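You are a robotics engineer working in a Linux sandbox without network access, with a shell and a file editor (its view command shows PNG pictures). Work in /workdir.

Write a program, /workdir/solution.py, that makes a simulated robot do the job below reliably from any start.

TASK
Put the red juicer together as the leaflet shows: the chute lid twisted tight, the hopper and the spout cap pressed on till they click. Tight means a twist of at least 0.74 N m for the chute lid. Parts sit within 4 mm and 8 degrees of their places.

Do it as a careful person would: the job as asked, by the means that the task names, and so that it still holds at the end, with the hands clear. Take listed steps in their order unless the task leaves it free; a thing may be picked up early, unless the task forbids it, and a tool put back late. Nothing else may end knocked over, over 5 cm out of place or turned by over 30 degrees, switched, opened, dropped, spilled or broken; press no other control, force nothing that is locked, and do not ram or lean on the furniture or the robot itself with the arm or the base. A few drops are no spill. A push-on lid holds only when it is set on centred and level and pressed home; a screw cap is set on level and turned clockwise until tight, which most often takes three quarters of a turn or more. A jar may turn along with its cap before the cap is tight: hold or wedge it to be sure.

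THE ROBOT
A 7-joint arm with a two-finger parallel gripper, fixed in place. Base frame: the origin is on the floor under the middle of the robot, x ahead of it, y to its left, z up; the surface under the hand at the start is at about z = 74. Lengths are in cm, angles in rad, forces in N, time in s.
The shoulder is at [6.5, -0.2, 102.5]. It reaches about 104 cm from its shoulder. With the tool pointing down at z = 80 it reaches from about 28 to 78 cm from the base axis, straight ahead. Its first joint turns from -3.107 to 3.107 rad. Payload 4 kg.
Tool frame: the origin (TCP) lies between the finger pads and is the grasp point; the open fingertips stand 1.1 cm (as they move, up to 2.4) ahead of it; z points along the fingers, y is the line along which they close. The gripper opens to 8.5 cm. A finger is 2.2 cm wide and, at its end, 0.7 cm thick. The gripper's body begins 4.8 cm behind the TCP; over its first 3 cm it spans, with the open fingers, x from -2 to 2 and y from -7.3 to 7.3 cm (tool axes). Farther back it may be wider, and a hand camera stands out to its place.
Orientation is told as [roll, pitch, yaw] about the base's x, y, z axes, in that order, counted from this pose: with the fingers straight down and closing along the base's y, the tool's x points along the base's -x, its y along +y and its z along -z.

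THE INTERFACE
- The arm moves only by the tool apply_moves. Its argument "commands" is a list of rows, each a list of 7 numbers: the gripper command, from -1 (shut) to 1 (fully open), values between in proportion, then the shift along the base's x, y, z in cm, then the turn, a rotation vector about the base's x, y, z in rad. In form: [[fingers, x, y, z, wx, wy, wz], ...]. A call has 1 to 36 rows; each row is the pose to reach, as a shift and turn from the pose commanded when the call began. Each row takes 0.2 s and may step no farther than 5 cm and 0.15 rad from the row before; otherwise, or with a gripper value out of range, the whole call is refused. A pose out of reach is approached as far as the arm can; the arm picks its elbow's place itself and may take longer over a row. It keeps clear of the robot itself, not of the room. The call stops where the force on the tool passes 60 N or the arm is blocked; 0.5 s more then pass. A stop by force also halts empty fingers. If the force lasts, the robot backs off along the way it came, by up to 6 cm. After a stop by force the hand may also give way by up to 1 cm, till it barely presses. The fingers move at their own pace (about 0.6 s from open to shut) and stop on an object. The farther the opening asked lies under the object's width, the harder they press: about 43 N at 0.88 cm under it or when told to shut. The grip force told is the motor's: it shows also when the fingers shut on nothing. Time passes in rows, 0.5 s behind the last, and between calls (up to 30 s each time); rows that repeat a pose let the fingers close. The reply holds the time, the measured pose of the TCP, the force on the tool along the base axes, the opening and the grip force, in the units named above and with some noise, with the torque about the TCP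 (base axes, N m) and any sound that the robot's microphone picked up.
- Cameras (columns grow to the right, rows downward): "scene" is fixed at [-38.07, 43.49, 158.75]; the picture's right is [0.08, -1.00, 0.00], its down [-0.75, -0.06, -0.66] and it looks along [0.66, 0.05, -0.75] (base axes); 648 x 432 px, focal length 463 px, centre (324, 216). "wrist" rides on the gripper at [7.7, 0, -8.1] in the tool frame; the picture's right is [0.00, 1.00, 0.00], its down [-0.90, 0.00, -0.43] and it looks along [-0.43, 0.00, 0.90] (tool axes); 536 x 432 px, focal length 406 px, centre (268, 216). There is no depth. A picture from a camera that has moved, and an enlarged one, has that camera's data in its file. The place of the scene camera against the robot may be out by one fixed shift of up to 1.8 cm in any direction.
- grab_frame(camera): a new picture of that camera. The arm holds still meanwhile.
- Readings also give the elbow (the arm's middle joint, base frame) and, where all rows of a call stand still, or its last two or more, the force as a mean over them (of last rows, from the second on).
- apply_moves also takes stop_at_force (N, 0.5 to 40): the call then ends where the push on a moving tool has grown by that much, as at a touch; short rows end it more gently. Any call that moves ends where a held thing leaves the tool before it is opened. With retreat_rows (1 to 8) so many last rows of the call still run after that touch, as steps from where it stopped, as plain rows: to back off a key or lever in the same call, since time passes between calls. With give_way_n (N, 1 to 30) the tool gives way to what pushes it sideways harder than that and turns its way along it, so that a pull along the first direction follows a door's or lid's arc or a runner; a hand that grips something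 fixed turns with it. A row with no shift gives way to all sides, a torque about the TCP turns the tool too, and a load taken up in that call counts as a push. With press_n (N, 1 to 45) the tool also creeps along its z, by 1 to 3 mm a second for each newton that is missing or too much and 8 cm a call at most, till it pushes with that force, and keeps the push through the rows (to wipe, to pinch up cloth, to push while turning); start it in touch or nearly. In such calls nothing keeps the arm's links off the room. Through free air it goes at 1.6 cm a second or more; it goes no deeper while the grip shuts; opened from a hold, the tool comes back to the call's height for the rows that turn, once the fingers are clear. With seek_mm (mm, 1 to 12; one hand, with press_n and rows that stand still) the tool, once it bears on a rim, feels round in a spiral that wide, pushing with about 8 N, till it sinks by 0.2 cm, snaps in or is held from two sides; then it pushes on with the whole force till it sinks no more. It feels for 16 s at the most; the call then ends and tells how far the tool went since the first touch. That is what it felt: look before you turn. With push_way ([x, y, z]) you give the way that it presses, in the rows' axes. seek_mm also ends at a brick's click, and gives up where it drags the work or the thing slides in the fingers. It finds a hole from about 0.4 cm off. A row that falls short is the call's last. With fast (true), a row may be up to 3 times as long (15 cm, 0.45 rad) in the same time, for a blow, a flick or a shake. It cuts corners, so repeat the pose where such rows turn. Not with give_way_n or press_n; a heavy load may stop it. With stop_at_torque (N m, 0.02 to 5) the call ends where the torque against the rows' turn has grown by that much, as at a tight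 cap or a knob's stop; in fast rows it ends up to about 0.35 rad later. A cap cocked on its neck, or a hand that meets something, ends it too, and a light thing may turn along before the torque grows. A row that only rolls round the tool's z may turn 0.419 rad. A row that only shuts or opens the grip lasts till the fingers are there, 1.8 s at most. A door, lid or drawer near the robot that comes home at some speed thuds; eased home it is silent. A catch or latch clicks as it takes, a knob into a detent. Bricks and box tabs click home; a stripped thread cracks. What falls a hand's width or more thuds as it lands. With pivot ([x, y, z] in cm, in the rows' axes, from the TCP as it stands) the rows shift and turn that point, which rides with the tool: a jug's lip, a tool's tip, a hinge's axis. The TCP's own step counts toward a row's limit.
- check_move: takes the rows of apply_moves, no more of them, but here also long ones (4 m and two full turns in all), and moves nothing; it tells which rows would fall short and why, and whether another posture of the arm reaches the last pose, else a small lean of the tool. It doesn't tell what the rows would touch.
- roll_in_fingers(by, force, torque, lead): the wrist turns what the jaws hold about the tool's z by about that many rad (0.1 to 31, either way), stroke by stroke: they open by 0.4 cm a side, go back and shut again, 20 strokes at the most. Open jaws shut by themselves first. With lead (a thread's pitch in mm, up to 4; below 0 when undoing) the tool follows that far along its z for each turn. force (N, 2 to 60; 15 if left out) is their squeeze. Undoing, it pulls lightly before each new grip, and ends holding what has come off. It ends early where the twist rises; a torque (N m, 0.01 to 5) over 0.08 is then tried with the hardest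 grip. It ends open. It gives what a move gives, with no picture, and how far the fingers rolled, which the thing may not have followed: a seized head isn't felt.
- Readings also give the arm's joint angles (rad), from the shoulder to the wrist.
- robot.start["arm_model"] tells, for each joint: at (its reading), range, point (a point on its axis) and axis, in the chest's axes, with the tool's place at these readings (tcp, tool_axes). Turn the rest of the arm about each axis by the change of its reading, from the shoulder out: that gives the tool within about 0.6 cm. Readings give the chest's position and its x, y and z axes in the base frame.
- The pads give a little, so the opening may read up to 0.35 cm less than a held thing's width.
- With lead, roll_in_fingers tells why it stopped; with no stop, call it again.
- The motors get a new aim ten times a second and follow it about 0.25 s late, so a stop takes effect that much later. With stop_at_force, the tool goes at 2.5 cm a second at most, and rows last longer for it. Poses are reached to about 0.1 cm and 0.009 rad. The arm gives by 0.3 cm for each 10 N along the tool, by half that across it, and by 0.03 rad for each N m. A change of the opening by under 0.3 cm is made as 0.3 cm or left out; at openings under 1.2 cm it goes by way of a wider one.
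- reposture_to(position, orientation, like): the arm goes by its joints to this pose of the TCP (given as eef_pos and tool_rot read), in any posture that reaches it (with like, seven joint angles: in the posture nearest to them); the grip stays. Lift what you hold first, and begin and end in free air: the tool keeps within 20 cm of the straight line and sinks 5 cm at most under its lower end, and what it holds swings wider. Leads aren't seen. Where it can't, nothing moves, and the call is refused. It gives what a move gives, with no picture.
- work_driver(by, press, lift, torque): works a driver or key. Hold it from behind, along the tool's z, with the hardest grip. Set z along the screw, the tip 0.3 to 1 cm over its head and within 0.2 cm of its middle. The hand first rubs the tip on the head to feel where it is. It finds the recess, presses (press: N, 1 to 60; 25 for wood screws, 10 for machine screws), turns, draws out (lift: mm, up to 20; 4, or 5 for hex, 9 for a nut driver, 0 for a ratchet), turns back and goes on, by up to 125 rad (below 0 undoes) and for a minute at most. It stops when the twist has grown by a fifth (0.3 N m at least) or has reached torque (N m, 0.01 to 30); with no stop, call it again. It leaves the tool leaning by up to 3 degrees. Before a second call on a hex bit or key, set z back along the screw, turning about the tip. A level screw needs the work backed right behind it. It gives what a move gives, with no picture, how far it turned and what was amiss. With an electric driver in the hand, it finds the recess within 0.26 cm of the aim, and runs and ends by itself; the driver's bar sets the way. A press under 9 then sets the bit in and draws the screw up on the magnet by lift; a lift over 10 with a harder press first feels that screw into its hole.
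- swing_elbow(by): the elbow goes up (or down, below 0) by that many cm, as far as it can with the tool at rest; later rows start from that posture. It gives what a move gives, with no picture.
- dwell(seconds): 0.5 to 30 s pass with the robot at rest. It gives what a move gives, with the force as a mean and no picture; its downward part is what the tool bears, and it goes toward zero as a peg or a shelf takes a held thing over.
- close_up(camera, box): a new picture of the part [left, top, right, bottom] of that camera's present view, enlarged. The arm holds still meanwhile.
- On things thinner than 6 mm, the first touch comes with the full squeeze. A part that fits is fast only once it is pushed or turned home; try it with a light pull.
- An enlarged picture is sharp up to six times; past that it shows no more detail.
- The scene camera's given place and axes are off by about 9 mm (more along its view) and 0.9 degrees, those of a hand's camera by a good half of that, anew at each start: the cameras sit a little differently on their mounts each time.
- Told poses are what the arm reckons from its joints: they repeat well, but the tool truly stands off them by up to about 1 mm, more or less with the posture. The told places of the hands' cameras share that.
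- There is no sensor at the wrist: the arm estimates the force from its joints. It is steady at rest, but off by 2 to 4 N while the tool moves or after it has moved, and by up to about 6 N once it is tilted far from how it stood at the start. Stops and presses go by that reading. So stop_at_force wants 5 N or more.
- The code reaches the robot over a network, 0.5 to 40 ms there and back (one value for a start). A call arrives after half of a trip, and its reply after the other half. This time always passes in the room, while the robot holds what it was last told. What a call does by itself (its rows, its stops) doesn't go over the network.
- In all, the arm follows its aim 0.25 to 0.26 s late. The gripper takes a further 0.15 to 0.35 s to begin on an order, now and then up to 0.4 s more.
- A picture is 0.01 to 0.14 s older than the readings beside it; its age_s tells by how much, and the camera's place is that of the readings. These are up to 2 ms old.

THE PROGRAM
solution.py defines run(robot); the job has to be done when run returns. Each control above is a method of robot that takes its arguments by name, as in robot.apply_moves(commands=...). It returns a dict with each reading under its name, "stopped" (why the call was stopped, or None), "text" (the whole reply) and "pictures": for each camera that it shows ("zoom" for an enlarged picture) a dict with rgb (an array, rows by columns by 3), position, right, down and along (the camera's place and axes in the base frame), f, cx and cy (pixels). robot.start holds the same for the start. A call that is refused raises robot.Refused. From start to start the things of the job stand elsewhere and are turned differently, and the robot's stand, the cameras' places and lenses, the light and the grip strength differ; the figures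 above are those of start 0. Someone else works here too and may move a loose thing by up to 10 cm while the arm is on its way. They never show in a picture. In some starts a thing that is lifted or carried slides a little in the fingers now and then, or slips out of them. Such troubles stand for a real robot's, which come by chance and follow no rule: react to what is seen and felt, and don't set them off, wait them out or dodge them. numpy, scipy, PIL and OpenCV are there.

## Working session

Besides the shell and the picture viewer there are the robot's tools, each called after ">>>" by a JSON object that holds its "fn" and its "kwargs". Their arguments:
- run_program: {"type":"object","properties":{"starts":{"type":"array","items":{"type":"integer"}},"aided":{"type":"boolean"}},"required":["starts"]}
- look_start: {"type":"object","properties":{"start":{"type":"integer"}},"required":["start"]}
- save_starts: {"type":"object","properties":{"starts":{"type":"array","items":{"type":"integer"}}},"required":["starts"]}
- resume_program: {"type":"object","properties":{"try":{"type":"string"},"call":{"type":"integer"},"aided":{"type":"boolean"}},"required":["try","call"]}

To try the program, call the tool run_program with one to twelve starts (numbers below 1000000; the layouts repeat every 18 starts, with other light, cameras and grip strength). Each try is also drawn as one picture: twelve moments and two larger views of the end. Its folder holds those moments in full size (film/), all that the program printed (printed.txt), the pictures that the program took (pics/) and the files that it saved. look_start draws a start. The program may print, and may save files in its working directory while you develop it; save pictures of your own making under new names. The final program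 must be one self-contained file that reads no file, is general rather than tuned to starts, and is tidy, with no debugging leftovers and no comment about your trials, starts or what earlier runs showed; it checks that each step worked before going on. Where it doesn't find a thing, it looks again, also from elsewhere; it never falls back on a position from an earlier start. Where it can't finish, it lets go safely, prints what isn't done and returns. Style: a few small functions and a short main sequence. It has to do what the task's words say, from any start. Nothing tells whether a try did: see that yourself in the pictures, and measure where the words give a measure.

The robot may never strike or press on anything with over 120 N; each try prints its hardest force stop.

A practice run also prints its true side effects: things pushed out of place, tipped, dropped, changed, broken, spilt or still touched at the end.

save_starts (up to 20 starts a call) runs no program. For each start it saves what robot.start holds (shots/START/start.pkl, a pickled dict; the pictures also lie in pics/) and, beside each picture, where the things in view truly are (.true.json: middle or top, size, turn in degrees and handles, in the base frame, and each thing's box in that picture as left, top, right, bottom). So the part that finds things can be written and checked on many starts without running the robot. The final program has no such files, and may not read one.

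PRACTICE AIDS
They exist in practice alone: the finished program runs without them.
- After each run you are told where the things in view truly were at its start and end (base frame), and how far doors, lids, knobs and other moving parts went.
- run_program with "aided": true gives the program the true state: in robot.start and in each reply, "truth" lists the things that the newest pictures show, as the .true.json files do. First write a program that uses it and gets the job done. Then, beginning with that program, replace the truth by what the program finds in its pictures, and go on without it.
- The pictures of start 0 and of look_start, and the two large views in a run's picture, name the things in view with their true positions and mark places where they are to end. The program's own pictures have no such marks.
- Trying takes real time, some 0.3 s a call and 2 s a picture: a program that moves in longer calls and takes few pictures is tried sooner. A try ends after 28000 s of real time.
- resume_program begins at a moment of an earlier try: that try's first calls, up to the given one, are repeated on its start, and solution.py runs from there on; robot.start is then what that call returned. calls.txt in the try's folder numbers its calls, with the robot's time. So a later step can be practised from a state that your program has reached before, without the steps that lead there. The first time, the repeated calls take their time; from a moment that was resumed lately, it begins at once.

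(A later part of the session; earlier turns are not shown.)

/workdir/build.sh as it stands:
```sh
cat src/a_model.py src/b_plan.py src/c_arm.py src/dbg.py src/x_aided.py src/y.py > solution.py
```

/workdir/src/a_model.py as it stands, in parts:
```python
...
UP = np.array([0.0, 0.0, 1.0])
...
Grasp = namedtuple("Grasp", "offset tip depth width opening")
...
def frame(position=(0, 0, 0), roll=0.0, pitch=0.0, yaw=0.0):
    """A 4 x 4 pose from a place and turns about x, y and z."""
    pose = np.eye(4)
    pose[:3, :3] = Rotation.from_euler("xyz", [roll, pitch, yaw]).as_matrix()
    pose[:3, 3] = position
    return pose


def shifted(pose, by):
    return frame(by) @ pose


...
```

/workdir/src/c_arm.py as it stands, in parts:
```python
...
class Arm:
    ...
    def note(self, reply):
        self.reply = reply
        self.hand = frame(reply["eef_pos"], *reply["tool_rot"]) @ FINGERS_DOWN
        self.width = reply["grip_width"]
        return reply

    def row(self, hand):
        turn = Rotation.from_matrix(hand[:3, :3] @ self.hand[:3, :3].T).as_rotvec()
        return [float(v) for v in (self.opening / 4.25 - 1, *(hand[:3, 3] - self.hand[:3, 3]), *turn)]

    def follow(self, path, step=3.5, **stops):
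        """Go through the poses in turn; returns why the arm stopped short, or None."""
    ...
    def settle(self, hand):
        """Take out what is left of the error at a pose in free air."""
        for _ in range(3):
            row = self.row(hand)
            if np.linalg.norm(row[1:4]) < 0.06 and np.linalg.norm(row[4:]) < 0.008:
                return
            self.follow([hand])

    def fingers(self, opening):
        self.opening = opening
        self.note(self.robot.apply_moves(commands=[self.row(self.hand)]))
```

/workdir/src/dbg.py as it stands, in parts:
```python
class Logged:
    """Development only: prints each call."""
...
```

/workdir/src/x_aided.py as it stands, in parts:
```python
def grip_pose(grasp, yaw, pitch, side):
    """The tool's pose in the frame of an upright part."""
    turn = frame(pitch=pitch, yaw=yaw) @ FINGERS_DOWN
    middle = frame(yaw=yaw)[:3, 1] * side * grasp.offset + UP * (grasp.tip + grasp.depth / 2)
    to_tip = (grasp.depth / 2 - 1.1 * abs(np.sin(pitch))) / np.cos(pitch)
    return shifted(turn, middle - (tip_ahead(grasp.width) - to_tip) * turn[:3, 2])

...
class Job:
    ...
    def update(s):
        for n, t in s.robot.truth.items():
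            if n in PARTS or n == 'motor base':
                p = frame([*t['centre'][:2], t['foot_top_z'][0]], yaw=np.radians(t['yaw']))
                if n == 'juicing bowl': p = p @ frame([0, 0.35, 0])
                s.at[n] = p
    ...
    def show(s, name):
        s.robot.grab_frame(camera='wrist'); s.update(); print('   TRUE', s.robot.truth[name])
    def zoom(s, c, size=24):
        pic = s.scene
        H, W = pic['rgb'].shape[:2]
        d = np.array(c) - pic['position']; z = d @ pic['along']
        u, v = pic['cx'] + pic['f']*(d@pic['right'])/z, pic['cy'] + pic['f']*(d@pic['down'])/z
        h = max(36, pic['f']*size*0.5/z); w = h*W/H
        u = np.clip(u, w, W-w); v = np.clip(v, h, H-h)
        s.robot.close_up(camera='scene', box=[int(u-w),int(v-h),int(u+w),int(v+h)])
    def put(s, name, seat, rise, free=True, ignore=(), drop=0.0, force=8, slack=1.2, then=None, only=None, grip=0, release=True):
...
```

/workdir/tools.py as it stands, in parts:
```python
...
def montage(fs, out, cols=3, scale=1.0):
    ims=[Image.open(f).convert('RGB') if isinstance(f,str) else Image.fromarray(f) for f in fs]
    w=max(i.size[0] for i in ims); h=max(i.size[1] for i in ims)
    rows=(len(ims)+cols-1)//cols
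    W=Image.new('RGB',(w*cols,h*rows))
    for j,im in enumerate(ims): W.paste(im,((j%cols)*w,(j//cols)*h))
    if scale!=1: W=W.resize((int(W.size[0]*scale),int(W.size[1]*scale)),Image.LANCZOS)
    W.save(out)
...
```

>>> {"fn": "resume_program", "kwargs": {"try": "015_start0", "call": 299, "aided": true}}

```text
start 0: the program ran to its end; ended at 345 s after 41 calls; force stops 0; side effects: none; picture: runs/016_start0/film.png
truly, at the start (base frame, cm): motor base middle [26.0, 39.8, 82.2], turned -45.0 degrees; juice beaker middle [33.7, 56.2, 78.8], turned 15.0 degrees; pulp beaker middle [41.1, 43.9, 78.8], turned 143.0 degrees; froth sieve middle [66.6, 34.0, 75.5], turned 1.0 degrees; shaft seal middle [51.3, 39.3, 74.7], turned 144.0 degrees; juicing bowl middle [-1.1, 67.0, 77.6], turned 46.0 degrees; wiper cage middle [6.6, 54.3, 76.5], turned -40.0 degrees; cone strainer middle [19.6, 67.2, 76.8], turned -54.0 degrees; screw auger middle [52.7, 50.5, 78.4], turned 134.0 degrees; food pusher middle [45.8, 10.6, 79.6], turned -17.0 degrees; spout cap middle [12.7, 38.8, 75.0], turned -153.0 degrees; chute lid middle [59.2, 20.0, 79.6], turned -125.0 degrees; feed hopper middle [39.1, 19.0, 76.2], turned 48.0 degrees
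truly, at the end (base frame, cm): motor base middle [26.0, 39.8, 82.2], turned -45.0 degrees; juice beaker middle [17.7, 48.2, 79.4], turned 14.0 degrees; pulp beaker middle [34.3, 31.4, 79.4], turned 144.0 degrees; froth sieve middle [17.8, 48.3, 84.1], turned 3.0 degrees; juicing bowl middle [25.9, 39.6, 90.1], turned -48.0 degrees; food pusher middle [45.8, 10.6, 79.6], turned -17.0 degrees; spout cap middle [19.1, 47.5, 90.6], turned -129.0 degrees; chute lid middle [26.0, 39.7, 98.1], turned 142.0 degrees; feed hopper middle [39.1, 19.0, 76.2], turned 48.0 degrees
3 0.1 1.5 -0.0 1.3 1.0 ['mean force: [0.09, 0.95, 1.11]', 'fingers rolled: 0.017', 'strokes: 2', 'stopped: the twist at the wrist rose to the torque asked for']
 #26 grab_frame scene
    [([26.0, 39.7, 98.1], 144.0, 0), ([25.9, 39.6, 90.1], -46.0, 0), ([26.0, 39.8, 82.2], -45.0, 0)]
deep
 #27 apply 17 6 [26.03, 39.7, 99.82] [0.0, 0.004, -1.068] F [1.2, 1.4, 0.2] T [-0.27, 0.02, 0.1] w 6.45 13.3 q 1.1 0.4 0.1 1.6 -0.0 1.2 1.0 ["stopped in row 13: the force on the tool changed by as much as was asked; the commanded pose now lies on the row's line, as far along as the tool got"]
 #28 close_up scene [307, 116, 438, 204]
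 #29 apply 1 [26.07, 39.68, 100.5] [0.0, 0.002, -1.068] F [0.8, 0.3, 0.0] T [-0.05, 0.11, 0.06] w 6.03 0.0 q 1.1 0.4 0.1 1.6 -0.0 1.2 1.0 ['stopped in row 1: the held thing left the tool; the commanded pose is now the measured one']
 #30 apply 1 [26.08, 39.7, 100.51] [0.0, 0.002, -1.068] F [0.8, 0.5, -0.2] T [-0.09, 0.08, 0.04] w 5.61 42.1 q 1.1 0.4 0.1 1.6 -0.0 1.2 1.0 ['mean force: [0.82, 0.53, -0.1]']
 #31 close_up scene [307, 116, 438, 204]
deep no press
 #32 apply 3 [26.09, 39.7, 100.51] [0.0, 0.001, -1.098] F [0.5, 0.6, -0.2] T [-0.07, 0.07, -0.04] w 5.61 41.8 q 1.1 0.4 0.1 1.6 -0.0 1.2 1.0 
 #33 apply 3 [26.09, 39.7, 100.51] [0.0, 0.002, -1.105] F [1.3, 0.2, -0.4] T [-0.11, 0.08, 0.74] w 5.61 42.0 q 1.1 0.4 0.1 1.6 -0.0 1.2 1.0 
 #34 apply 3 [26.08, 39.71, 100.52] [-0.002, 0.002, -1.113] F [1.6, 0.0, -0.3] T [-0.09, 0.06, 1.36] w 5.61 41.8 q 1.1 0.4 0.1 1.5 -0.0 1.2 1.0 
 #35 grab_frame scene
    [([26.1, 39.7, 98.1], 142.0, 0), ([25.9, 39.6, 90.1], -49.0, 0), ([26.0, 39.8, 82.2], -45.0, 0)]
deep press
 #36 apply 3 40 [26.08, 39.72, 100.52] [-0.002, 0.003, -1.121] F [-0.4, -6.1, 31.4] T [-0.58, 0.34, 2.07] w 5.61 41.5 q 1.1 0.4 0.1 1.5 -0.0 1.2 0.9 
 #37 grab_frame scene
    [([26.1, 39.7, 98.1], 142.0, 0), ([25.9, 39.6, 90.1], -49.0, 0), ([26.0, 39.8, 82.2], -45.0, 0)]
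 #38 close_up scene [307, 116, 438, 203]
 #39 apply 1 [26.02, 39.84, 99.69] [0.01, 0.01, -1.183] F [-1.4, -0.3, 16.7] T [-0.23, -0.15, 0.23] w 6.6 17.5 q 1.1 0.4 0.1 1.6 -0.0 1.2 0.9 ['mean force: [-1.29, -2.0, 19.75]']
 #40 apply 6 [26.14, 39.66, 102.42] [0.0, 0.005, -1.185] F [0.5, 0.0, 0.5] T [-0.12, -0.05, -0.25] w 7.2 3.1 q 1.1 0.3 0.1 1.5 -0.0 1.3 0.9 ['stopped in row 3: the held thing left the tool; the commanded pose is now the measured one']
 #41 grab_frame scene
    [([26.0, 39.7, 98.1], 142.0, 0), ([25.9, 39.6, 90.1], -48.0, 0), ([26.0, 39.8, 82.2], -45.0, 0)]
```

```bash
cd /workdir; cat runs/016_start0/printed.txt | grep -v grab_frame | cut -c1-420; tail -3 runs/016_start0/calls.txt
```

```text
 #2 apply 7 [26.09, 39.72, 108.68] [0.0, -0.002, -0.602] F [0.2, 0.8, 1.4] T [-0.34, 0.06, -0.02] w 7.53 0.1 q 1.1 0.3 -0.0 1.3 0.0 1.5 1.4 
 #3 apply 1 [26.11, 39.7, 108.91] [0.0, -0.002, -0.604] F [0.3, 0.7, 1.1] T [-0.33, 0.11, -0.1] w 7.53 0.0 q 1.1 0.3 -0.0 1.3 0.0 1.5 1.4 
 #4 apply 1 [26.09, 39.7, 108.81] [0.007, 0.004, -0.595] F [-0.4, -0.3, 1.4] T [-0.29, 0.09, -0.11] w 7.53 0.1 q 1.1 0.3 -0.0 1.3 0.0 1.5 1.4 
 #5 apply 1 [26.11, 39.73, 108.8] [-0.004, -0.004, -0.606] F [0.1, 0.0, 1.1] T [-0.24, 0.06, -0.06] w 7.53 0.2 q 1.1 0.3 -0.0 1.3 0.0 1.5 1.4 
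 #6 apply 6 [26.07, 39.62, 102.82] [0.002, 0.002, -0.597] F [0.7, 1.0, 0.8] T [-0.17, -0.09, -0.02] w 7.53 0.0 q 1.1 0.3 0.0 1.5 -0.0 1.3 1.4 
 #7 apply 1 [26.17, 39.72, 102.77] [0.002, 0.002, -0.597] F [0.4, 1.0, 0.6] T [-0.15, -0.18, 0.0] w 7.53 0.1 q 1.1 0.3 0.0 1.5 -0.0 1.3 1.4 
 #8 apply 1 [26.03, 39.74, 102.82] [-0.005, -0.003, -0.607] F [0.3, 0.8, 0.4] T [-0.02, -0.21, -0.06] w 7.53 0.1 q 1.1 0.3 0.0 1.5 0.0 1.3 1.4 
 #9 apply 1 [26.14, 39.73, 102.83] [0.002, 0.002, -0.597] F [0.5, 0.8, 0.4] T [-0.06, -0.12, 0.02] w 7.53 0.2 q 1.1 0.3 0.0 1.5 -0.0 1.3 1.4 
free
 #10 apply 3 [26.13, 39.74, 102.84] [0.002, 0.002, -0.628] F [0.2, 0.9, 0.2] T [-0.14, -0.11, 0.02] w 7.53 0.1 q 1.1 0.3 0.0 1.5 -0.0 1.3 1.4 
 #11 apply 3 [26.13, 39.73, 102.84] [0.002, 0.002, -0.653] F [0.1, 0.7, 0.0] T [-0.05, -0.07, 0.0] w 7.53 0.0 q 1.1 0.3 0.0 1.5 -0.0 1.3 1.4 
 #12 apply 3 [26.14, 39.72, 102.84] [0.002, 0.002, -0.689] F [0.2, 0.7, 0.6] T [-0.1, -0.01, -0.16] w 7.53 0.0 q 1.1 0.3 0.0 1.5 -0.0 1.3 1.4 
    [([26.1, 39.7, 98.1], 149.0, 0), ([25.9, 39.6, 90.1], -48.0, 0), ([26.0, 39.8, 82.2], -45.0, 0)]
 #14 apply 1 [26.13, 39.71, 102.86] [0.002, 0.002, -0.687] F [0.2, 0.8, 0.8] T [-0.05, -0.02, -0.12] w 5.61 42.4 q 1.1 0.3 0.0 1.5 -0.0 1.3 1.4 ['mean force: [0.13, 0.67, 0.72]']
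no press
 #15 apply 3 [26.13, 39.71, 102.86] [0.002, 0.002, -0.691] F [1.0, 0.4, 0.7] T [-0.05, -0.01, 0.65] w 5.61 42.3 q 1.1 0.3 0.0 1.5 -0.0 1.3 1.4 
 #16 apply 3 [26.13, 39.7, 102.85] [0.002, 0.002, -0.719] F [0.5, 0.8, 0.7] T [-0.1, -0.08, 0.74] w 5.61 42.1 q 1.1 0.3 0.0 1.5 -0.0 1.3 1.3 
 #17 apply 3 [26.13, 39.7, 102.85] [0.001, 0.002, -0.751] F [0.4, 0.6, 0.3] T [-0.12, -0.06, 0.73] w 5.61 42.2 q 1.1 0.3 0.0 1.5 -0.0 1.3 1.3 
 #18 apply 3 [26.12, 39.7, 102.84] [0.002, 0.002, -0.78] F [0.6, 0.7, 0.1] T [-0.1, -0.08, 0.75] w 5.61 42.5 q 1.1 0.3 0.0 1.5 -0.0 1.3 1.3 
 #19 apply 3 [26.12, 39.7, 102.84] [0.002, 0.002, -0.806] F [1.0, 0.7, 0.2] T [-0.15, -0.02, 0.78] w 5.61 42.3 q 1.1 0.3 0.0 1.5 -0.0 1.3 1.2 
 #20 apply 3 [26.08, 39.76, 102.81] [0.001, 0.0, -0.836] F [0.7, 1.5, 0.6] T [-0.11, 0.01, 0.76] w 5.61 42.8 q 1.1 0.3 0.0 1.5 -0.0 1.3 1.2 
 #21 apply 3 [26.1, 39.74, 102.81] [0.002, 0.0, -0.871] F [1.2, 1.8, 0.7] T [-0.12, -0.01, 0.73] w 5.61 43.0 q 1.1 0.3 0.0 1.5 -0.0 1.3 1.2 
 #22 apply 3 [26.09, 39.74, 102.81] [0.002, 0.0, -0.906] F [1.4, 1.0, 0.7] T [-0.07, 0.06, 0.64] w 5.61 42.9 q 1.1 0.3 0.1 1.5 -0.0 1.3 1.2 
    [([26.1, 39.7, 98.1], 142.0, 0), ([25.9, 39.6, 90.1], -48.0, 0), ([26.0, 39.8, 82.2], -45.0, 0)]
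 #24 apply 1 [26.14, 39.68, 102.82] [0.002, 0.0, -0.923] F [1.0, 1.0, 0.9] T [-0.15, 0.0, -0.24] w 6.33 0.0 q 1.1 0.3 0.1 1.5 -0.0 1.3 1.1 ['mean force: [1.15, 1.02, 0.8]']
roll
 #25 roll_ 0.5 60 1.0 [26.09, 39.67, 102.84] [-0.002, 0.0, -1.07] F [0.2, 0.8, 1.2] T [-0.26, 0.05, -0.13] w 6.96 0.1 q 1.1 0.3 0.1 1.5 -0.0 1.3 1.0 ['mean force: [0.09, 0.95, 1.11]', 'fingers rolled: 0.017', 'strokes: 2', 'stopped: the twist at the wrist rose to the torque asked for']
    [([26.0, 39.7, 98.1], 144.0, 0), ([25.9, 39.6, 90.1], -46.0, 0), ([26.0, 39.8, 82.2], -45.0, 0)]
deep
 #27 apply 17 6 [26.03, 39.7, 99.82] [0.0, 0.004, -1.068] F [1.2, 1.4, 0.2] T [-0.27, 0.02, 0.1] w 6.45 13.3 q 1.1 0.4 0.1 1.6 -0.0 1.2 1.0 ["stopped in row 13: the force on the tool changed by as much as was asked; the commanded pose now lies on the row's line, as far along as the tool got"]
 #28 close_up scene [307, 116, 438, 204]
 #29 apply 1 [26.07, 39.68, 100.5] [0.0, 0.002, -1.068] F [0.8, 0.3, 0.0] T [-0.05, 0.11, 0.06] w 6.03 0.0 q 1.1 0.4 0.1 1.6 -0.0 1.2 1.0 ['stopped in row 1: the held thing left the tool; the commanded pose is now the measured one']
 #30 apply 1 [26.08, 39.7, 100.51] [0.0, 0.002, -1.068] F [0.8, 0.5, -0.2] T [-0.09, 0.08, 0.04] w 5.61 42.1 q 1.1 0.4 0.1 1.6 -0.0 1.2 1.0 ['mean force: [0.82, 0.53, -0.1]']
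 #31 close_up scene [307, 116, 438, 204]
deep no press
 #32 apply 3 [26.09, 39.7, 100.51] [0.0, 0.001, -1.098] F [0.5, 0.6, -0.2] T [-0.07, 0.07, -0.04] w 5.61 41.8 q 1.1 0.4 0.1 1.6 -0.0 1.2 1.0 
 #33 apply 3 [26.09, 39.7, 100.51] [0.0, 0.002, -1.105] F [1.3, 0.2, -0.4] T [-0.11, 0.08, 0.74] w 5.61 42.0 q 1.1 0.4 0.1 1.6 -0.0 1.2 1.0 
 #34 apply 3 [26.08, 39.71, 100.52] [-0.002, 0.002, -1.113] F [1.6, 0.0, -0.3] T [-0.09, 0.06, 1.36] w 5.61 41.8 q 1.1 0.4 0.1 1.5 -0.0 1.2 1.0 
    [([26.1, 39.7, 98.1], 142.0, 0), ([25.9, 39.6, 90.1], -49.0, 0), ([26.0, 39.8, 82.2], -45.0, 0)]
deep press
 #36 apply 3 40 [26.08, 39.72, 100.52] [-0.002, 0.003, -1.121] F [-0.4, -6.1, 31.4] T [-0.58, 0.34, 2.07] w 5.61 41.5 q 1.1 0.4 0.1 1.5 -0.0 1.2 0.9 
    [([26.1, 39.7, 98.1], 142.0, 0), ([25.9, 39.6, 90.1], -49.0, 0), ([26.0, 39.8, 82.2], -45.0, 0)]
 #38 close_up scene [307, 116, 438, 203]
 #39 apply 1 [26.02, 39.84, 99.69] [0.01, 0.01, -1.183] F [-1.4, -0.3, 16.7] T [-0.23, -0.15, 0.23] w 6.6 17.5 q 1.1 0.4 0.1 1.6 -0.0 1.2 0.9 ['mean force: [-1.29, -2.0, 19.75]']
 #40 apply 6 [26.14, 39.66, 102.42] [0.0, 0.005, -1.185] F [0.5, 0.0, 0.5] T [-0.12, -0.05, -0.25] w 7.2 3.1 q 1.1 0.3 0.1 1.5 -0.0 1.3 0.9 ['stopped in row 3: the held thing left the tool; the commanded pose is now the measured one']
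    [([26.0, 39.7, 98.1], 142.0, 0), ([25.9, 39.6, 90.1], -48.0, 0), ([26.0, 39.8, 82.2], -45.0, 0)]
338 343.8 s apply_moves
339 344.7 s apply_moves
340 344.7 s grab_frame
```

```bash
cd /workdir; cat > src/y.py <<'E'


def run(robot):
    robot = Logged(robot)
    j = Job(robot); arm = j.arm
    g = Grasp(0, 6.2, 5.0, 5.4, 7.5)
    def tell():
        robot.grab_frame(camera='scene'); j.update(); T = robot.truth
        print('   ', [(T[n]['centre'], T[n]['yaw'], T[n]['tilt']) for n in ('chute lid', 'juicing bowl', 'motor base')])
    H = frame(j.at['chute lid'][:3, 3]) @ grip_pose(g, 0.4, 0, 1)
    arm.opening = 7.5
    arm.follow([shifted(H, 8 * UP)]); arm.settle(shifted(H, 8 * UP)); arm.follow([H], step=1); arm.settle(H)
    arm.fingers(0)
    tell()
    arm.note(robot.apply_moves(commands=[[-1, 0, 0, -0.015 * (i + 1), 0, 0, -0.1 * (i + 1)] for i in range(12)]))
    tell()
    for k in range(30):
        r = arm.note(robot.apply_moves(commands=[[-1, 0, 0, -0.0045, 0, 0, -0.03]]))
        tell()
        if r['torque'][2] > 1.2: break
    arm.fingers(6.5)
    arm.follow([shifted(arm.hand, 8 * UP)], step=1.5)
    tell()
    on = lambda n, x, z: j.at[n] @ frame([x, 0, z])
    def press(P):
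        for f in (6, 10, 14):
            arm.note(robot.apply_moves(commands=[arm.row(arm.hand)]*6, press_n=f, push_way=[0,0,-1]))
            j.show('feed hopper')
            if 'snap' in arm.reply['text']: break
        j.zoom(j.at['chute lid'][:3,3]+10*UP, 16)
    j.put('feed hopper', on('chute lid', 0, 9.7), 4, ignore=['chute lid'], force=6, slack=0.9, then=press)
    j.zoom(j.at['chute lid'][:3,3]+10*UP, 16)
E
sh build.sh
```

```text
(no output)
```

>>> {"fn": "resume_program", "kwargs": {"try": "014_start0", "call": 249, "aided": true}}

```text
start 0: the program ran to its end; ended at 329 s after 96 calls; force stops 0; side effects: none; picture: runs/017_start0/film.png
truly, at the start (base frame, cm): motor base middle [26.0, 39.8, 82.2], turned -45.0 degrees; juice beaker middle [33.7, 56.2, 78.8], turned 15.0 degrees; pulp beaker middle [41.1, 43.9, 78.8], turned 143.0 degrees; froth sieve middle [66.6, 34.0, 75.5], turned 1.0 degrees; shaft seal middle [51.3, 39.3, 74.7], turned 144.0 degrees; juicing bowl middle [-1.1, 67.0, 77.6], turned 46.0 degrees; wiper cage middle [6.6, 54.3, 76.5], turned -40.0 degrees; cone strainer middle [19.6, 67.2, 76.8], turned -54.0 degrees; screw auger middle [52.7, 50.5, 78.4], turned 134.0 degrees; food pusher middle [45.8, 10.6, 79.6], turned -17.0 degrees; spout cap middle [12.7, 38.8, 75.0], turned -153.0 degrees; chute lid middle [59.2, 20.0, 79.6], turned -125.0 degrees; feed hopper middle [39.1, 19.0, 76.2], turned 48.0 degrees
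truly, at the end (base frame, cm): motor base middle [25.9, 39.8, 82.2], turned -46.0 degrees; juice beaker middle [17.8, 48.3, 79.4], turned 13.0 degrees; pulp beaker middle [34.2, 31.3, 79.4], turned 144.0 degrees; froth sieve middle [17.8, 48.4, 84.1], turned 2.0 degrees; juicing bowl middle [25.9, 39.6, 90.1], turned -49.0 degrees; cone strainer middle [26.1, 39.7, 90.4], turned -61.0 degrees; screw auger middle [25.9, 39.8, 92.4], turned 131.0 degrees; food pusher middle [45.8, 10.6, 79.6], turned -17.0 degrees; spout cap middle [19.2, 47.6, 90.6], turned -129.0 degrees; chute lid middle [26.0, 39.7, 98.1], turned 142.0 degrees; feed hopper middle [26.0, 39.8, 104.8], turned 42.0 degrees
 F [0.7, 0.9, 0.2] T [-0.29, 0.09, -0.03] w 0.48 40.0 q 1.5 0.4 0.4 1.2 -0.1 1.6 -0.2 
 #81 grab_frame wrist
   TRUE {'name': 'feed hopper', 'centre': [25.9, 39.8, 108.4], 'size': [9.9, 9.9, 4.4], 'yaw': 42.0, 'tilt': 0, 'foot_top_z': [106.2, 110.6]}
 #82 close_up scene [272, 67, 478, 204]
 #83 apply 8 6 [22.19, 42.74, 108.43] [0.003, 0.0, -2.234] F [0.7, -0.4, 1.4] T [-0.08, -0.14, 0.0] w 0.48 39.7 q 1.5 0.4 0.4 1.3 -0.1 1.5 -0.2 
 #84 apply 12 6 [22.18, 42.75, 108.41] [0.003, 0.0, -2.234] F [0.7, -0.5, 2.4] T [-0.09, -0.14, 0.02] w 0.48 39.8 q 1.5 0.4 0.4 1.3 -0.1 1.5 -0.2 ["stopped in row 5: the force on the tool changed by as much as was asked; the commanded pose now lies on the row's line, as far along as the tool got"]
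   seat error [0.04 0.03 0.41]
 #85 close_up scene [306, 89, 444, 181]
 #86 apply 6 6 [0, 0, -1] [22.17, 42.73, 108.4] [0.004, 0.003, -2.234] F [0.6, 0.9, 6.5] T [-0.12, -0.15, -0.01] w 0.48 40.0 q 1.5 0.4 0.4 1.3 -0.1 1.5 -0.2 ['mean force: [0.55, -0.35, 4.99]']
 #87 grab_frame wrist
   TRUE {'name': 'feed hopper', 'centre': [26.0, 39.7, 104.8], 'size': [9.9, 9.9, 4.4], 'yaw': 42.0, 'tilt': 1, 'foot_top_z': [102.6, 107.1]}
 #88 apply 6 10 [0, 0, -1] [22.14, 42.77, 108.33] [0.006, 0.002, -2.234] F [0.3, -0.2, 9.4] T [-0.25, -0.16, -0.03] w 0.48 40.0 q 1.5 0.4 0.4 1.3 -0.1 1.5 -0.2 ['mean force: [0.34, -0.27, 8.84]']
 #89 grab_frame wrist
   TRUE {'name': 'feed hopper', 'centre': [26.0, 39.8, 104.8], 'size': [9.9, 9.9, 4.4], 'yaw': 42.0, 'tilt': 1, 'foot_top_z': [102.5, 107.1]}
 #90 apply 6 14 [0, 0, -1] [22.06, 42.8, 108.16] [0.007, 0.004, -2.234] F [0.2, 0.7, 13.2] T [-0.31, -0.19, -0.04] w 0.48 40.1 q 1.5 0.4 0.4 1.3 -0.1 1.5 -0.2 ['mean force: [0.18, 0.94, 12.04]']
 #91 grab_frame wrist
   TRUE {'name': 'feed hopper', 'centre': [25.9, 39.8, 104.8], 'size': [9.9, 9.9, 4.4], 'yaw': 42.0, 'tilt': 3, 'foot_top_z': [102.3, 107.3]}
 #92 close_up scene [307, 112, 439, 200]
 #93 apply 1 [22.11, 42.78, 108.38] [0.007, 0.005, -2.232] F [1.2, -0.4, 1.2] T [-0.03, 0.08, -0.22] w 1.29 0.0 q 1.5 0.4 0.4 1.3 -0.1 1.5 -0.2 ['mean force: [1.31, -0.49, 1.33]']
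 #94 apply 6 [22.17, 42.66, 115.44] [0.0, 0.0, -2.234] F [0.4, 0.5, 0.9] T [0.01, -0.03, -0.36] w 1.29 0.1 q 1.4 0.4 0.4 1.1 -0.1 1.7 -0.2 
 #95 grab_frame wrist
   TRUE {'name': 'feed hopper', 'centre': [26.0, 39.8, 104.8], 'size': [9.9, 9.9, 4.4], 'yaw': 42.0, 'tilt': 0, 'foot_top_z': [102.6, 107.0]}
   SEAT [ 26.   39.7 102.2] got [ 26.   39.8 102.6]
 #96 close_up scene [307, 112, 439, 200]
```

```bash
cd /workdir; cat runs/017_start0/printed.txt | grep -v grab_frame | sed -e "s/'size': [^]]*], //g" -e 's/ q [-0-9. ]*//'| cut -c1-200; tail -3 runs/017_start0/calls.txt;  python -c "
from tools import *
montage(sorted(glob.glob('runs/017_start0/pics/*zoom.png'))[-4:]+sorted(glob.glob('runs/017_start0/pics/*wrist.png'))[-7:][:2]+sorted(glob.glob('runs/017_start0/pics/*wrist.png'))[-2:],'pics/m.png',4,0.65)"
```

```text
 #2 apply 24 [26.04, 39.88, 108.88] [0.0, -0.002, 0.398] F [-0.2, 0.1, 1.5] T [-0.19, -0.21, 0.02] w 7.53 0.1
 #3 apply 1 [25.95, 39.76, 108.86] [0.0, -0.002, 0.396] F [0.1, 0.2, 2.4] T [-0.21, -0.07, -0.07] w 7.53 0.0
 #4 apply 1 [26.04, 39.77, 108.85] [0.0, -0.002, 0.407] F [-0.1, 0.2, 2.3] T [-0.31, -0.15, -0.06] w 7.53 0.1
 #5 apply 8 [25.96, 39.75, 100.87] [0.0, -0.001, 0.396] F [-0.1, 1.4, 1.2] T [-0.33, -0.18, 0.03] w 7.53 0.1
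 #6 apply 1 [26.07, 39.86, 100.89] [0.0, -0.002, 0.398] F [0.0, 1.3, 1.1] T [-0.36, -0.21, 0.03] w 7.53 0.0
 #7 apply 1 [25.99, 39.85, 100.9] [0.002, 0.007, 0.405] F [0.0, 1.2, 1.5] T [-0.29, -0.21, 0.06] w 7.53 0.0
 #8 apply 1 [25.96, 39.76, 100.9] [0.0, -0.001, 0.396] F [0.1, 1.0, 1.4] T [-0.27, -0.2, -0.03] w 7.53 0.1
 #9 apply 1 [25.94, 39.74, 100.92] [0.0, -0.002, 0.398] F [-0.2, 2.8, 1.3] T [-0.24, -0.15, -0.02] w 5.61 42.9['mean force: [-0.04, 2.16, 1.36]']
    [([26.0, 39.7, 98.4], -123.0, 0), ([25.8, 39.6, 90.1], -44.0, 0), ([26.0, 39.8, 82.2], -45.0, 0)]
 #11 apply 12 [26.02, 39.79, 100.72] [0.0, -0.002, -0.801] F [3.0, 0.0, 1.7] T [-0.03, -0.15, 0.23] w 5.61 41.8
    [([26.0, 39.7, 98.2], 168.0, 0), ([25.9, 39.6, 90.1], -48.0, 0), ([26.0, 39.8, 82.2], -45.0, 0)]
 #13 apply 1 [26.03, 39.8, 100.71] [0.0, -0.002, -0.827] F [1.6, -0.1, 1.3] T [-0.06, -0.08, 0.34] w 5.61 42.2
    [([26.0, 39.7, 98.2], 166.0, 0), ([25.9, 39.6, 90.1], -48.0, 0), ([26.0, 39.8, 82.2], -45.0, 0)]
 #15 apply 1 [26.03, 39.8, 100.7] [0.0, -0.002, -0.855] F [2.7, 0.2, 1.4] T [-0.04, -0.17, 0.31] w 5.61 42.1
    [([26.0, 39.7, 98.2], 165.0, 0), ([25.9, 39.6, 90.1], -48.0, 0), ([26.0, 39.8, 82.2], -45.0, 0)]
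 #17 apply 1 [26.04, 39.8, 100.7] [0.0, -0.002, -0.883] F [1.2, 0.3, 1.2] T [-0.09, -0.19, 0.39] w 5.61 42.3
    [([26.1, 39.7, 98.2], 163.0, 0), ([25.9, 39.6, 90.1], -48.0, 0), ([26.0, 39.8, 82.2], -45.0, 0)]
 #19 apply 1 [26.03, 39.8, 100.69] [0.0, -0.002, -0.911] F [3.0, 1.0, 1.2] T [-0.17, -0.2, 0.51] w 5.61 42.8
    [([26.0, 39.7, 98.2], 162.0, 0), ([25.9, 39.6, 90.1], -48.0, 0), ([26.0, 39.8, 82.2], -45.0, 0)]
 #21 apply 1 [26.04, 39.8, 100.69] [0.0, -0.002, -0.939] F [1.8, 0.8, 0.9] T [-0.18, -0.04, 0.57] w 5.61 42.7
    [([26.1, 39.7, 98.2], 160.0, 0), ([25.9, 39.6, 90.1], -48.0, 0), ([26.0, 39.8, 82.2], -45.0, 0)]
 #23 apply 1 [26.03, 39.8, 100.68] [0.0, -0.002, -0.967] F [3.5, 1.1, 1.0] T [-0.17, -0.07, 0.64] w 5.61 42.7
    [([26.0, 39.7, 98.2], 158.0, 0), ([25.9, 39.6, 90.1], -48.0, 0), ([26.0, 39.8, 82.2], -45.0, 0)]
 #25 apply 1 [26.03, 39.8, 100.68] [0.0, -0.002, -0.995] F [1.9, 0.5, 1.1] T [-0.16, -0.08, 0.66] w 5.61 42.2
    [([26.0, 39.7, 98.2], 157.0, 0), ([25.9, 39.6, 90.1], -48.0, 0), ([26.0, 39.8, 82.2], -45.0, 0)]
 #27 apply 1 [26.03, 39.8, 100.67] [0.0, -0.002, -1.023] F [3.6, 0.8, 1.3] T [-0.14, -0.01, 0.59] w 5.61 42.8
    [([26.0, 39.7, 98.1], 155.0, 0), ([25.9, 39.6, 90.1], -48.0, 0), ([26.0, 39.8, 82.2], -45.0, 0)]
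 #29 apply 1 [26.04, 39.8, 100.67] [0.0, -0.002, -1.052] F [2.2, 0.8, 0.9] T [-0.12, 0.02, 0.63] w 5.61 42.2
    [([26.0, 39.7, 98.1], 153.0, 0), ([25.9, 39.6, 90.1], -48.0, 0), ([26.0, 39.8, 82.2], -45.0, 0)]
 #31 apply 1 [26.03, 39.78, 100.65] [0.0, -0.002, -1.084] F [4.0, 0.7, 1.1] T [-0.09, 0.09, 0.67] w 5.61 42.3
    [([26.0, 39.7, 98.1], 152.0, 0), ([25.9, 39.6, 90.1], -48.0, 0), ([26.0, 39.8, 82.2], -45.0, 0)]
 #33 apply 1 [26.03, 39.78, 100.65] [0.0, -0.002, -1.11] F [4.1, 1.2, 1.2] T [-0.17, 0.03, 0.72] w 5.61 42.4
    [([26.0, 39.7, 98.1], 150.0, 0), ([25.9, 39.6, 90.1], -48.0, 0), ([26.0, 39.8, 82.2], -45.0, 0)]
 #35 apply 1 [26.03, 39.78, 100.65] [0.0, -0.002, -1.14] F [4.0, 1.2, 1.3] T [-0.06, -0.05, 0.78] w 5.61 42.7
    [([26.0, 39.7, 98.1], 149.0, 0), ([25.9, 39.6, 90.1], -48.0, 0), ([26.0, 39.8, 82.2], -45.0, 0)]
 #37 apply 1 [26.03, 39.78, 100.64] [0.0, -0.001, -1.171] F [2.3, 1.5, 1.3] T [-0.06, -0.01, 0.73] w 5.61 43.0
    [([26.0, 39.7, 98.1], 147.0, 0), ([25.9, 39.6, 90.1], -48.0, 0), ([26.0, 39.8, 82.2], -45.0, 0)]
 #39 apply 1 [26.01, 39.76, 100.64] [0.002, -0.001, -1.202] F [3.4, 1.5, 1.3] T [0.03, -0.11, 0.75] w 5.61 41.7
    [([26.0, 39.7, 98.1], 145.0, 0), ([25.9, 39.6, 90.1], -48.0, 0), ([26.0, 39.8, 82.2], -45.0, 0)]
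 #41 apply 1 [26.04, 39.78, 100.64] [0.0, 0.0, -1.227] F [1.7, 1.3, 0.7] T [-0.08, -0.32, 0.76] w 5.61 42.2
    [([26.0, 39.7, 98.1], 144.0, 0), ([25.9, 39.6, 90.1], -48.0, 0), ([26.0, 39.8, 82.2], -45.0, 0)]
 #43 apply 1 [26.0, 39.76, 100.65] [0.004, 0.0, -1.255] F [3.7, 0.9, -1.4] T [-0.06, -0.1, 0.72] w 5.61 42.1
    [([26.0, 39.7, 98.1], 142.0, 0), ([25.9, 39.6, 90.1], -48.0, 0), ([26.0, 39.8, 82.2], -45.0, 0)]
 #45 apply 1 [25.98, 39.75, 100.7] [0.002, 0.005, -1.288] F [1.4, 1.6, 0.5] T [-0.05, -0.2, 0.62] w 5.61 42.4
    [([26.0, 39.7, 98.2], 142.0, 1), ([25.9, 39.6, 90.1], -48.0, 1), ([26.0, 39.8, 82.2], -45.0, 0)]
 #47 apply 1 [26.01, 39.78, 100.69] [0.0, -0.002, -1.32] F [1.0, -0.1, 0.7] T [-0.13, -0.09, 0.55] w 5.61 41.8
    [([26.0, 39.7, 98.1], 142.0, 0), ([25.9, 39.6, 90.1], -48.0, 0), ([26.0, 39.8, 82.2], -45.0, 0)]
 #49 apply 1 [26.01, 39.81, 100.7] [0.0, -0.002, -1.354] F [0.9, 0.5, 0.9] T [-0.03, -0.09, 0.5] w 5.55 41.9
    [([26.0, 39.7, 98.1], 142.0, 0), ([25.9, 39.6, 90.1], -48.0, 0), ([26.0, 39.8, 82.2], -45.0, 0)]
 #51 apply 1 [26.02, 39.75, 100.75] [0.002, 0.003, -1.389] F [1.7, 1.1, 1.0] T [0.04, -0.35, 0.41] w 5.52 41.1
    [([26.0, 39.7, 98.1], 142.0, 0), ([25.9, 39.6, 90.1], -48.0, 0), ([26.0, 39.8, 82.2], -45.0, 0)]
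 #53 apply 1 [25.99, 39.76, 100.76] [0.003, 0.0, -1.417] F [1.6, 1.2, 0.6] T [0.03, -0.17, 0.45] w 5.52 40.1
    [([26.0, 39.7, 98.1], 142.0, 0), ([25.9, 39.6, 90.1], -48.0, 0), ([26.0, 39.8, 82.2], -45.0, 0)]
 #55 apply 1 [26.02, 39.74, 100.76] [0.002, 0.0, -1.436] F [1.1, -0.4, 0.4] T [-0.15, -0.32, 0.88] w 5.49 39.4
    [([26.0, 39.7, 98.1], 142.0, 0), ([25.9, 39.6, 90.1], -48.0, 0), ([26.0, 39.8, 82.2], -45.0, 0)]
 #57 apply 1 [26.05, 39.72, 100.76] [0.002, -0.003, -1.459] F [1.2, -0.7, 0.6] T [-0.17, -0.31, 1.07] w 5.52 39.5
    [([26.0, 39.8, 98.1], 142.0, 0), ([25.9, 39.6, 90.1], -48.0, 0), ([26.0, 39.8, 82.2], -45.0, 0)]
 #59 apply 1 [25.99, 39.71, 100.78] [0.003, -0.005, -1.486] F [2.7, -0.6, 0.9] T [-0.09, 0.14, 1.03] w 5.52 39.8
    [([26.0, 39.8, 98.1], 142.0, 0), ([25.9, 39.6, 90.1], -49.0, 0), ([25.9, 39.8, 82.2], -46.0, 0)]
 #61 apply 1 [25.98, 39.76, 100.79] [0.0, 0.0, -1.517] F [0.7, -0.4, 0.9] T [-0.06, -0.07, 1.06] w 5.52 40.2
    [([26.0, 39.8, 98.1], 141.0, 0), ([25.9, 39.6, 90.1], -49.0, 0), ([25.9, 39.8, 82.2], -46.0, 0)]
 #63 apply 1 [25.99, 39.7, 100.79] [0.002, 0.0, -1.539] F [0.6, -0.8, 1.0] T [-0.17, -0.15, 1.25] w 5.55 41.3
    [([26.0, 39.8, 98.1], 141.0, 0), ([25.9, 39.6, 90.1], -49.0, 0), ([25.9, 39.8, 82.2], -46.0, 0)]
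 #65 apply 1 [25.99, 39.71, 100.69] [-0.007, -0.002, -1.583] F [-0.6, 0.9, 1.3] T [-0.33, -0.1, -0.16] w 6.48 0.0['mean force: [-0.3, 0.44, 1.04]']
 #66 apply 6 [25.92, 39.78, 108.71] [-0.007, 0.0, -1.583] F [-0.2, 0.8, 1.2] T [-0.1, -0.14, 0.07] w 6.48 0.0
    [([26.0, 39.7, 98.1], 142.0, 0), ([25.9, 39.6, 90.1], -49.0, 0), ([25.9, 39.8, 82.2], -46.0, 0)]
===== feed hopper
plan feed hopper -4.96 pitch 0.0 clear 2.5 2.5
 #68 apply 10 [34.97, 21.53, 88.8] [0.003, -0.005, -2.13] F [0.4, 1.1, 1.3] T [-0.2, 0.07, -0.05] w 1.95 0.1
 #69 apply 1 [34.95, 21.66, 88.8] [-0.002, 0.002, -2.127] F [0.1, 0.5, 1.3] T [-0.11, 0.01, 0.0] w 1.95 0.0
 #70 apply 1 [34.96, 21.55, 88.82] [-0.002, 0.002, -2.127] F [0.0, 0.8, 1.1] T [-0.16, 0.04, 0.01] w 1.95 0.1
   TRUE {'name': 'feed hopper', 'centre': [39.1, 19.0, 76.2], 'yaw': 48.0, 'tilt': 0, 'foot_top_z': [74.0, 78.4]}
 #72 apply 3 [34.9, 21.6, 81.58] [0.003, -0.002, -2.136] F [0.7, 0.6, 0.9] T [0.0, 0.1, 0.04] w 1.95 0.0
 #73 apply 4 10 [34.96, 21.61, 79.82] [0.004, -0.002, -2.127] F [0.6, 0.8, 1.4] T [-0.09, 0.03, 0.1] w 1.95 0.0
 #74 apply 1 [34.96, 21.61, 79.83] [0.004, -0.002, -2.127] F [0.6, 0.9, 1.4] T [-0.08, 0.05, 0.1] w 0.48 39.8['mean force: [0.65, 0.86, 1.39]']
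 #75 apply 2 [34.94, 21.62, 82.81] [-0.004, 0.005, -2.128] F [-0.1, -0.4, 0.6] T [0.02, -0.27, -0.13] w 0.48 39.5
   TRUE {'name': 'feed hopper', 'centre': [39.0, 19.1, 79.2], 'yaw': 48.0, 'tilt': 1, 'foot_top_z': [76.9, 81.4]}
 #77 apply 14 [22.13, 42.77, 111.97] [0.005, 0.0, -2.234] F [0.2, 0.1, 1.0] T [-0.14, -0.01, 0.02] w 0.48 39.5
 #78 apply 1 [22.15, 42.65, 112.01] [0.004, 0.0, -2.234] F [0.2, 0.5, 0.7] T [-0.17, 0.06, 0.02] w 0.48 40.0
 #79 apply 1 [22.14, 42.73, 112.0] [-0.009, 0.0, -2.234] F [0.9, 0.7, 0.6] T [-0.31, 0.11, 0.0] w 0.48 39.8
 #80 apply 1 [22.11, 42.74, 112.01] [0.002, 0.0, -2.234] F [0.7, 0.9, 0.2] T [-0.29, 0.09, -0.03] w 0.48 40.0
   TRUE {'name': 'feed hopper', 'centre': [25.9, 39.8, 108.4], 'yaw': 42.0, 'tilt': 0, 'foot_top_z': [106.2, 110.6]}
 #82 close_up scene [272, 67, 478, 204]
 #83 apply 8 6 [22.19, 42.74, 108.43] [0.003, 0.0, -2.234] F [0.7, -0.4, 1.4] T [-0.08, -0.14, 0.0] w 0.48 39.7
 #84 apply 12 6 [22.18, 42.75, 108.41] [0.003, 0.0, -2.234] F [0.7, -0.5, 2.4] T [-0.09, -0.14, 0.02] w 0.48 39.8["stopped in row 5: the force on the tool changed by as much as was asked; the commande
   seat error [0.04 0.03 0.41]
 #85 close_up scene [306, 89, 444, 181]
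 #86 apply 6 6 [0, 0, -1] [22.17, 42.73, 108.4] [0.004, 0.003, -2.234] F [0.6, 0.9, 6.5] T [-0.12, -0.15, -0.01] w 0.48 40.0['mean force: [0.55, -0.35, 4.99]']
   TRUE {'name': 'feed hopper', 'centre': [26.0, 39.7, 104.8], 'yaw': 42.0, 'tilt': 1, 'foot_top_z': [102.6, 107.1]}
 #88 apply 6 10 [0, 0, -1] [22.14, 42.77, 108.33] [0.006, 0.002, -2.234] F [0.3, -0.2, 9.4] T [-0.25, -0.16, -0.03] w 0.48 40.0['mean force: [0.34, -0.27, 8.84]']
   TRUE {'name': 'feed hopper', 'centre': [26.0, 39.8, 104.8], 'yaw': 42.0, 'tilt': 1, 'foot_top_z': [102.5, 107.1]}
 #90 apply 6 14 [0, 0, -1] [22.06, 42.8, 108.16] [0.007, 0.004, -2.234] F [0.2, 0.7, 13.2] T [-0.31, -0.19, -0.04] w 0.48 40.1['mean force: [0.18, 0.94, 12.04]']
   TRUE {'name': 'feed hopper', 'centre': [25.9, 39.8, 104.8], 'yaw': 42.0, 'tilt': 3, 'foot_top_z': [102.3, 107.3]}
 #92 close_up scene [307, 112, 439, 200]
 #93 apply 1 [22.11, 42.78, 108.38] [0.007, 0.005, -2.232] F [1.2, -0.4, 1.2] T [-0.03, 0.08, -0.22] w 1.29 0.0['mean force: [1.31, -0.49, 1.33]']
 #94 apply 6 [22.17, 42.66, 115.44] [0.0, 0.0, -2.234] F [0.4, 0.5, 0.9] T [0.01, -0.03, -0.36] w 1.29 0.1
   TRUE {'name': 'feed hopper', 'centre': [26.0, 39.8, 104.8], 'yaw': 42.0, 'tilt': 0, 'foot_top_z': [102.6, 107.0]}
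   SEAT [ 26.   39.7 102.2] got [ 26.   39.8 102.6]
 #96 close_up scene [307, 112, 439, 200]
343 328.7 s apply_moves
344 328.7 s grab_frame
345 328.7 s close_up
```

View /workdir/pics/m.png

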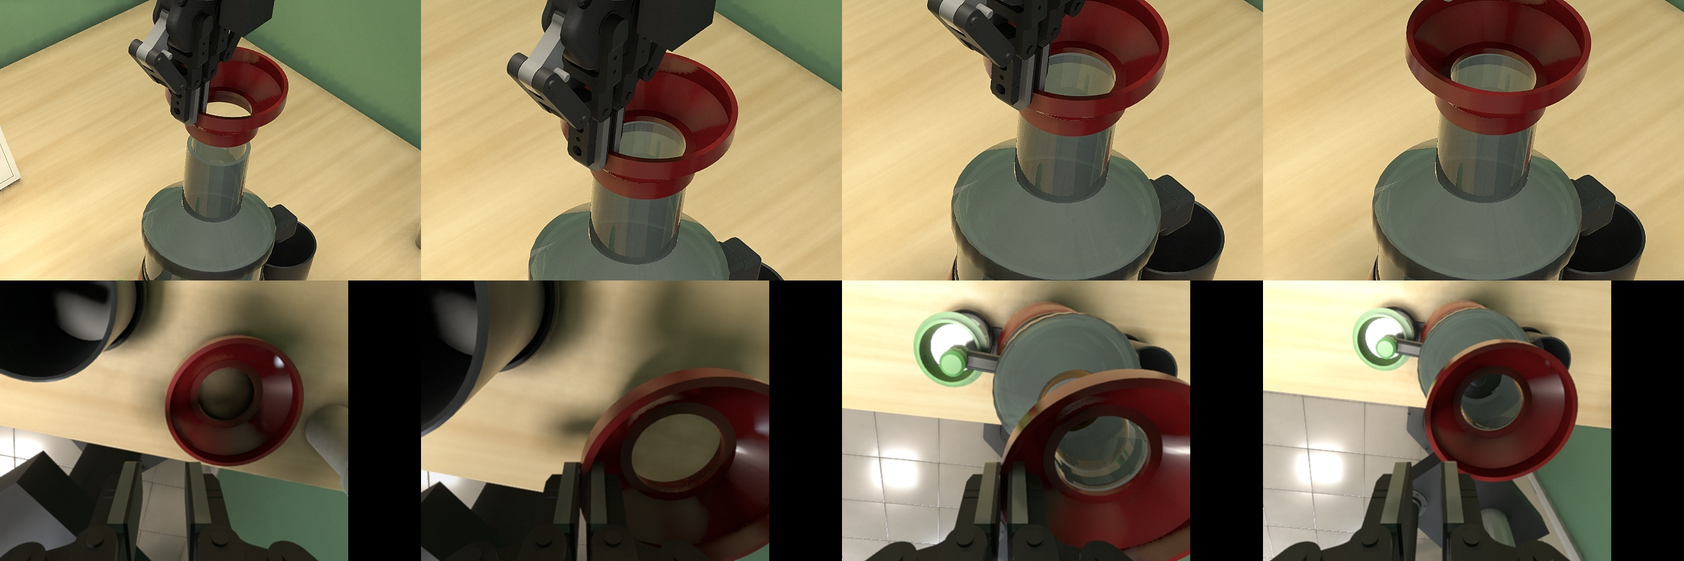

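```bash
cd /workdir; cat > src/y.py <<'E'


def run(robot):
    robot = Logged(robot)
    j = Job(robot); arm = j.arm
    on = lambda n, x, z: j.at[n] @ frame([x, 0, z])
    g = Grasp(0, 1.55, 1.0, 4.7, 4.7)
    H = frame(j.at['feed hopper'][:3, 3]) @ grip_pose(g, -2.2, 0, 1)
    arm.opening = 4.7
    arm.follow([shifted(H, 5 * UP)]); arm.settle(shifted(H, 5 * UP)); arm.follow([shifted(H, -UP)], step=0.3, stop_at_force=6)
    print(arm.hand[:3,3]-H[:3,3])
    j.zoom(j.at['chute lid'][:3,3]+10*UP, 16)
    for f in (8, 12, 16, 20, 24, 28, 32, 36):
        arm.note(robot.apply_moves(commands=[arm.row(arm.hand)]*6, press_n=f, push_way=[0,0,-1]))
        j.show('feed hopper')
        if 'heard' in arm.reply['text']: break
    arm.follow([shifted(arm.hand, 8 * UP)], step=1.5)
    j.show('feed hopper')
    j.put('food pusher', on('feed hopper', 0, 1.55-7.3), 11, ignore=['chute lid', 'feed hopper'], force=6)
    j.zoom(j.at['chute lid'][:3,3]+10*UP, 16)
    j.zoom(j.at['chute lid'][:3,3]-2*UP, 40)
E
sh build.sh
```

```text
(no output)
```

>>> {"fn": "resume_program", "kwargs": {"try": "017_start0", "call": 345, "aided": true}}

```text
start 0: the program ran to its end; ended at 372 s after 38 calls; force stops 0; side effects: none; picture: runs/018_start0/film.png
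truly, at the start (base frame, cm): motor base middle [26.0, 39.8, 82.2], turned -45.0 degrees; juice beaker middle [33.7, 56.2, 78.8], turned 15.0 degrees; pulp beaker middle [41.1, 43.9, 78.8], turned 143.0 degrees; froth sieve middle [66.6, 34.0, 75.5], turned 1.0 degrees; shaft seal middle [51.3, 39.3, 74.7], turned 144.0 degrees; juicing bowl middle [-1.1, 67.0, 77.6], turned 46.0 degrees; wiper cage middle [6.6, 54.3, 76.5], turned -40.0 degrees; cone strainer middle [19.6, 67.2, 76.8], turned -54.0 degrees; screw auger middle [52.7, 50.5, 78.4], turned 134.0 degrees; food pusher middle [45.8, 10.6, 79.6], turned -17.0 degrees; spout cap middle [12.7, 38.8, 75.0], turned -153.0 degrees; chute lid middle [59.2, 20.0, 79.6], turned -125.0 degrees; feed hopper middle [39.1, 19.0, 76.2], turned 48.0 degrees
truly, at the end (base frame, cm): motor base middle [25.9, 39.8, 82.2], turned -46.0 degrees; juice beaker middle [17.8, 48.3, 79.4], turned 13.0 degrees; pulp beaker middle [34.2, 31.3, 79.4], turned 144.0 degrees; froth sieve middle [17.8, 48.4, 84.1], turned 2.0 degrees; juicing bowl middle [25.9, 39.6, 90.1], turned -49.0 degrees; food pusher middle [26.0, 39.7, 102.7], turned -18.0 degrees; spout cap middle [19.2, 47.6, 90.6], turned -129.0 degrees; chute lid middle [26.0, 39.7, 98.1], turned 142.0 degrees; feed hopper middle [26.0, 39.7, 104.7], turned 42.0 degrees
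[0.0, -0.004, -2.223] F [0.1, 0.1, 1.2] T [-0.1, -0.1, 0.14] w 5.52 0.0 q 0.6 0.5 0.4 1.9 -0.3 0.8 1.0 
 #22 apply 1 [45.81, 10.61, 84.86] [0.0, -0.004, -2.223] F [0.1, 0.0, 1.2] T [-0.08, -0.09, 0.12] w 3.0 42.4 q 0.6 0.5 0.4 1.9 -0.3 0.8 1.0 ['mean force: [0.14, 0.04, 1.26]']
 #23 apply 2 [45.84, 10.57, 87.84] [0.005, 0.0, -2.215] F [0.3, 0.5, -0.1] T [-0.12, -0.07, -0.1] w 3.0 43.0 q 0.6 0.5 0.4 1.9 -0.3 0.8 0.9 
 #24 grab_frame wrist
   TRUE {'name': 'food pusher', 'centre': [45.9, 10.6, 82.6], 'size': [5.6, 5.6, 11.2], 'yaw': -16.0, 'tilt': 1, 'foot_top_z': [77.0, 88.2]}
 #25 apply 18 [25.9, 39.71, 118.51] [-0.007, 0.005, -2.236] F [0.5, 0.0, 0.7] T [0.09, -0.11, 0.04] w 3.0 42.5 q 1.4 0.3 0.4 1.0 -0.1 1.8 -0.1 
 #26 apply 1 [26.04, 39.75, 118.59] [0.0, -0.002, -2.236] F [0.4, -0.1, 0.7] T [-0.07, -0.02, -0.08] w 3.0 43.5 q 1.3 0.3 0.4 1.0 -0.1 1.8 -0.1 
 #27 apply 1 [26.07, 39.63, 118.59] [0.0, -0.002, -2.227] F [0.5, -0.1, 0.5] T [-0.08, 0.02, -0.03] w 3.0 42.4 q 1.3 0.3 0.4 1.0 -0.1 1.8 -0.1 
 #28 apply 1 [25.9, 39.76, 118.69] [0.006, 0.005, -2.236] F [0.9, -0.4, 0.6] T [0.06, 0.08, -0.02] w 3.0 43.1 q 1.4 0.3 0.4 1.0 -0.1 1.8 -0.1 
 #29 grab_frame wrist
   TRUE {'name': 'food pusher', 'centre': [26.0, 39.7, 113.4], 'size': [5.6, 5.6, 11.2], 'yaw': -18.0, 'tilt': 1, 'foot_top_z': [107.8, 119.1]}
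 #30 close_up scene [274, 93, 471, 224]
 #31 apply 22 6 [25.99, 39.68, 107.97] [0.0, -0.002, -2.236] F [0.5, 1.4, 1.2] T [-0.28, 0.07, -0.06] w 3.0 42.6 q 1.4 0.3 0.4 1.4 -0.1 1.5 -0.1 
 #32 apply 12 6 [26.01, 39.67, 107.94] [0.0, -0.002, -2.236] F [0.8, 1.1, 2.0] T [-0.28, 0.12, -0.05] w 3.0 43.0 q 1.4 0.3 0.4 1.4 -0.1 1.5 -0.1 ["stopped in row 5: the force on the tool changed by as much as was asked; the commanded pose now lies on the row's line, as far along as the tool got"]
   seat error [ 0.01 -0.03  0.35]
 #33 close_up scene [307, 115, 438, 203]
 #34 apply 1 [26.0, 39.67, 107.94] [0.0, -0.002, -2.236] F [0.6, 1.3, 1.8] T [-0.3, 0.08, -0.08] w 4.23 0.0 q 1.4 0.3 0.4 1.4 -0.1 1.5 -0.1 ['mean force: [0.67, 1.22, 1.84]']
 #35 apply 6 [26.08, 39.64, 115.92] [-0.002, 0.0, -2.236] F [-0.3, 0.1, 0.3] T [-0.19, -0.17, -0.21] w 4.23 0.0 q 1.3 0.3 0.4 1.1 -0.1 1.7 -0.1 
 #36 grab_frame wrist
   TRUE {'name': 'food pusher', 'centre': [26.0, 39.7, 102.7], 'size': [5.6, 5.6, 11.2], 'yaw': -18.0, 'tilt': 0, 'foot_top_z': [97.1, 108.3]}
   SEAT [26.   39.7  96.75] got [26.  39.7 97.1]
 #37 close_up scene [307, 112, 439, 200]
 #38 close_up scene [219, 101, 517, 300]
```

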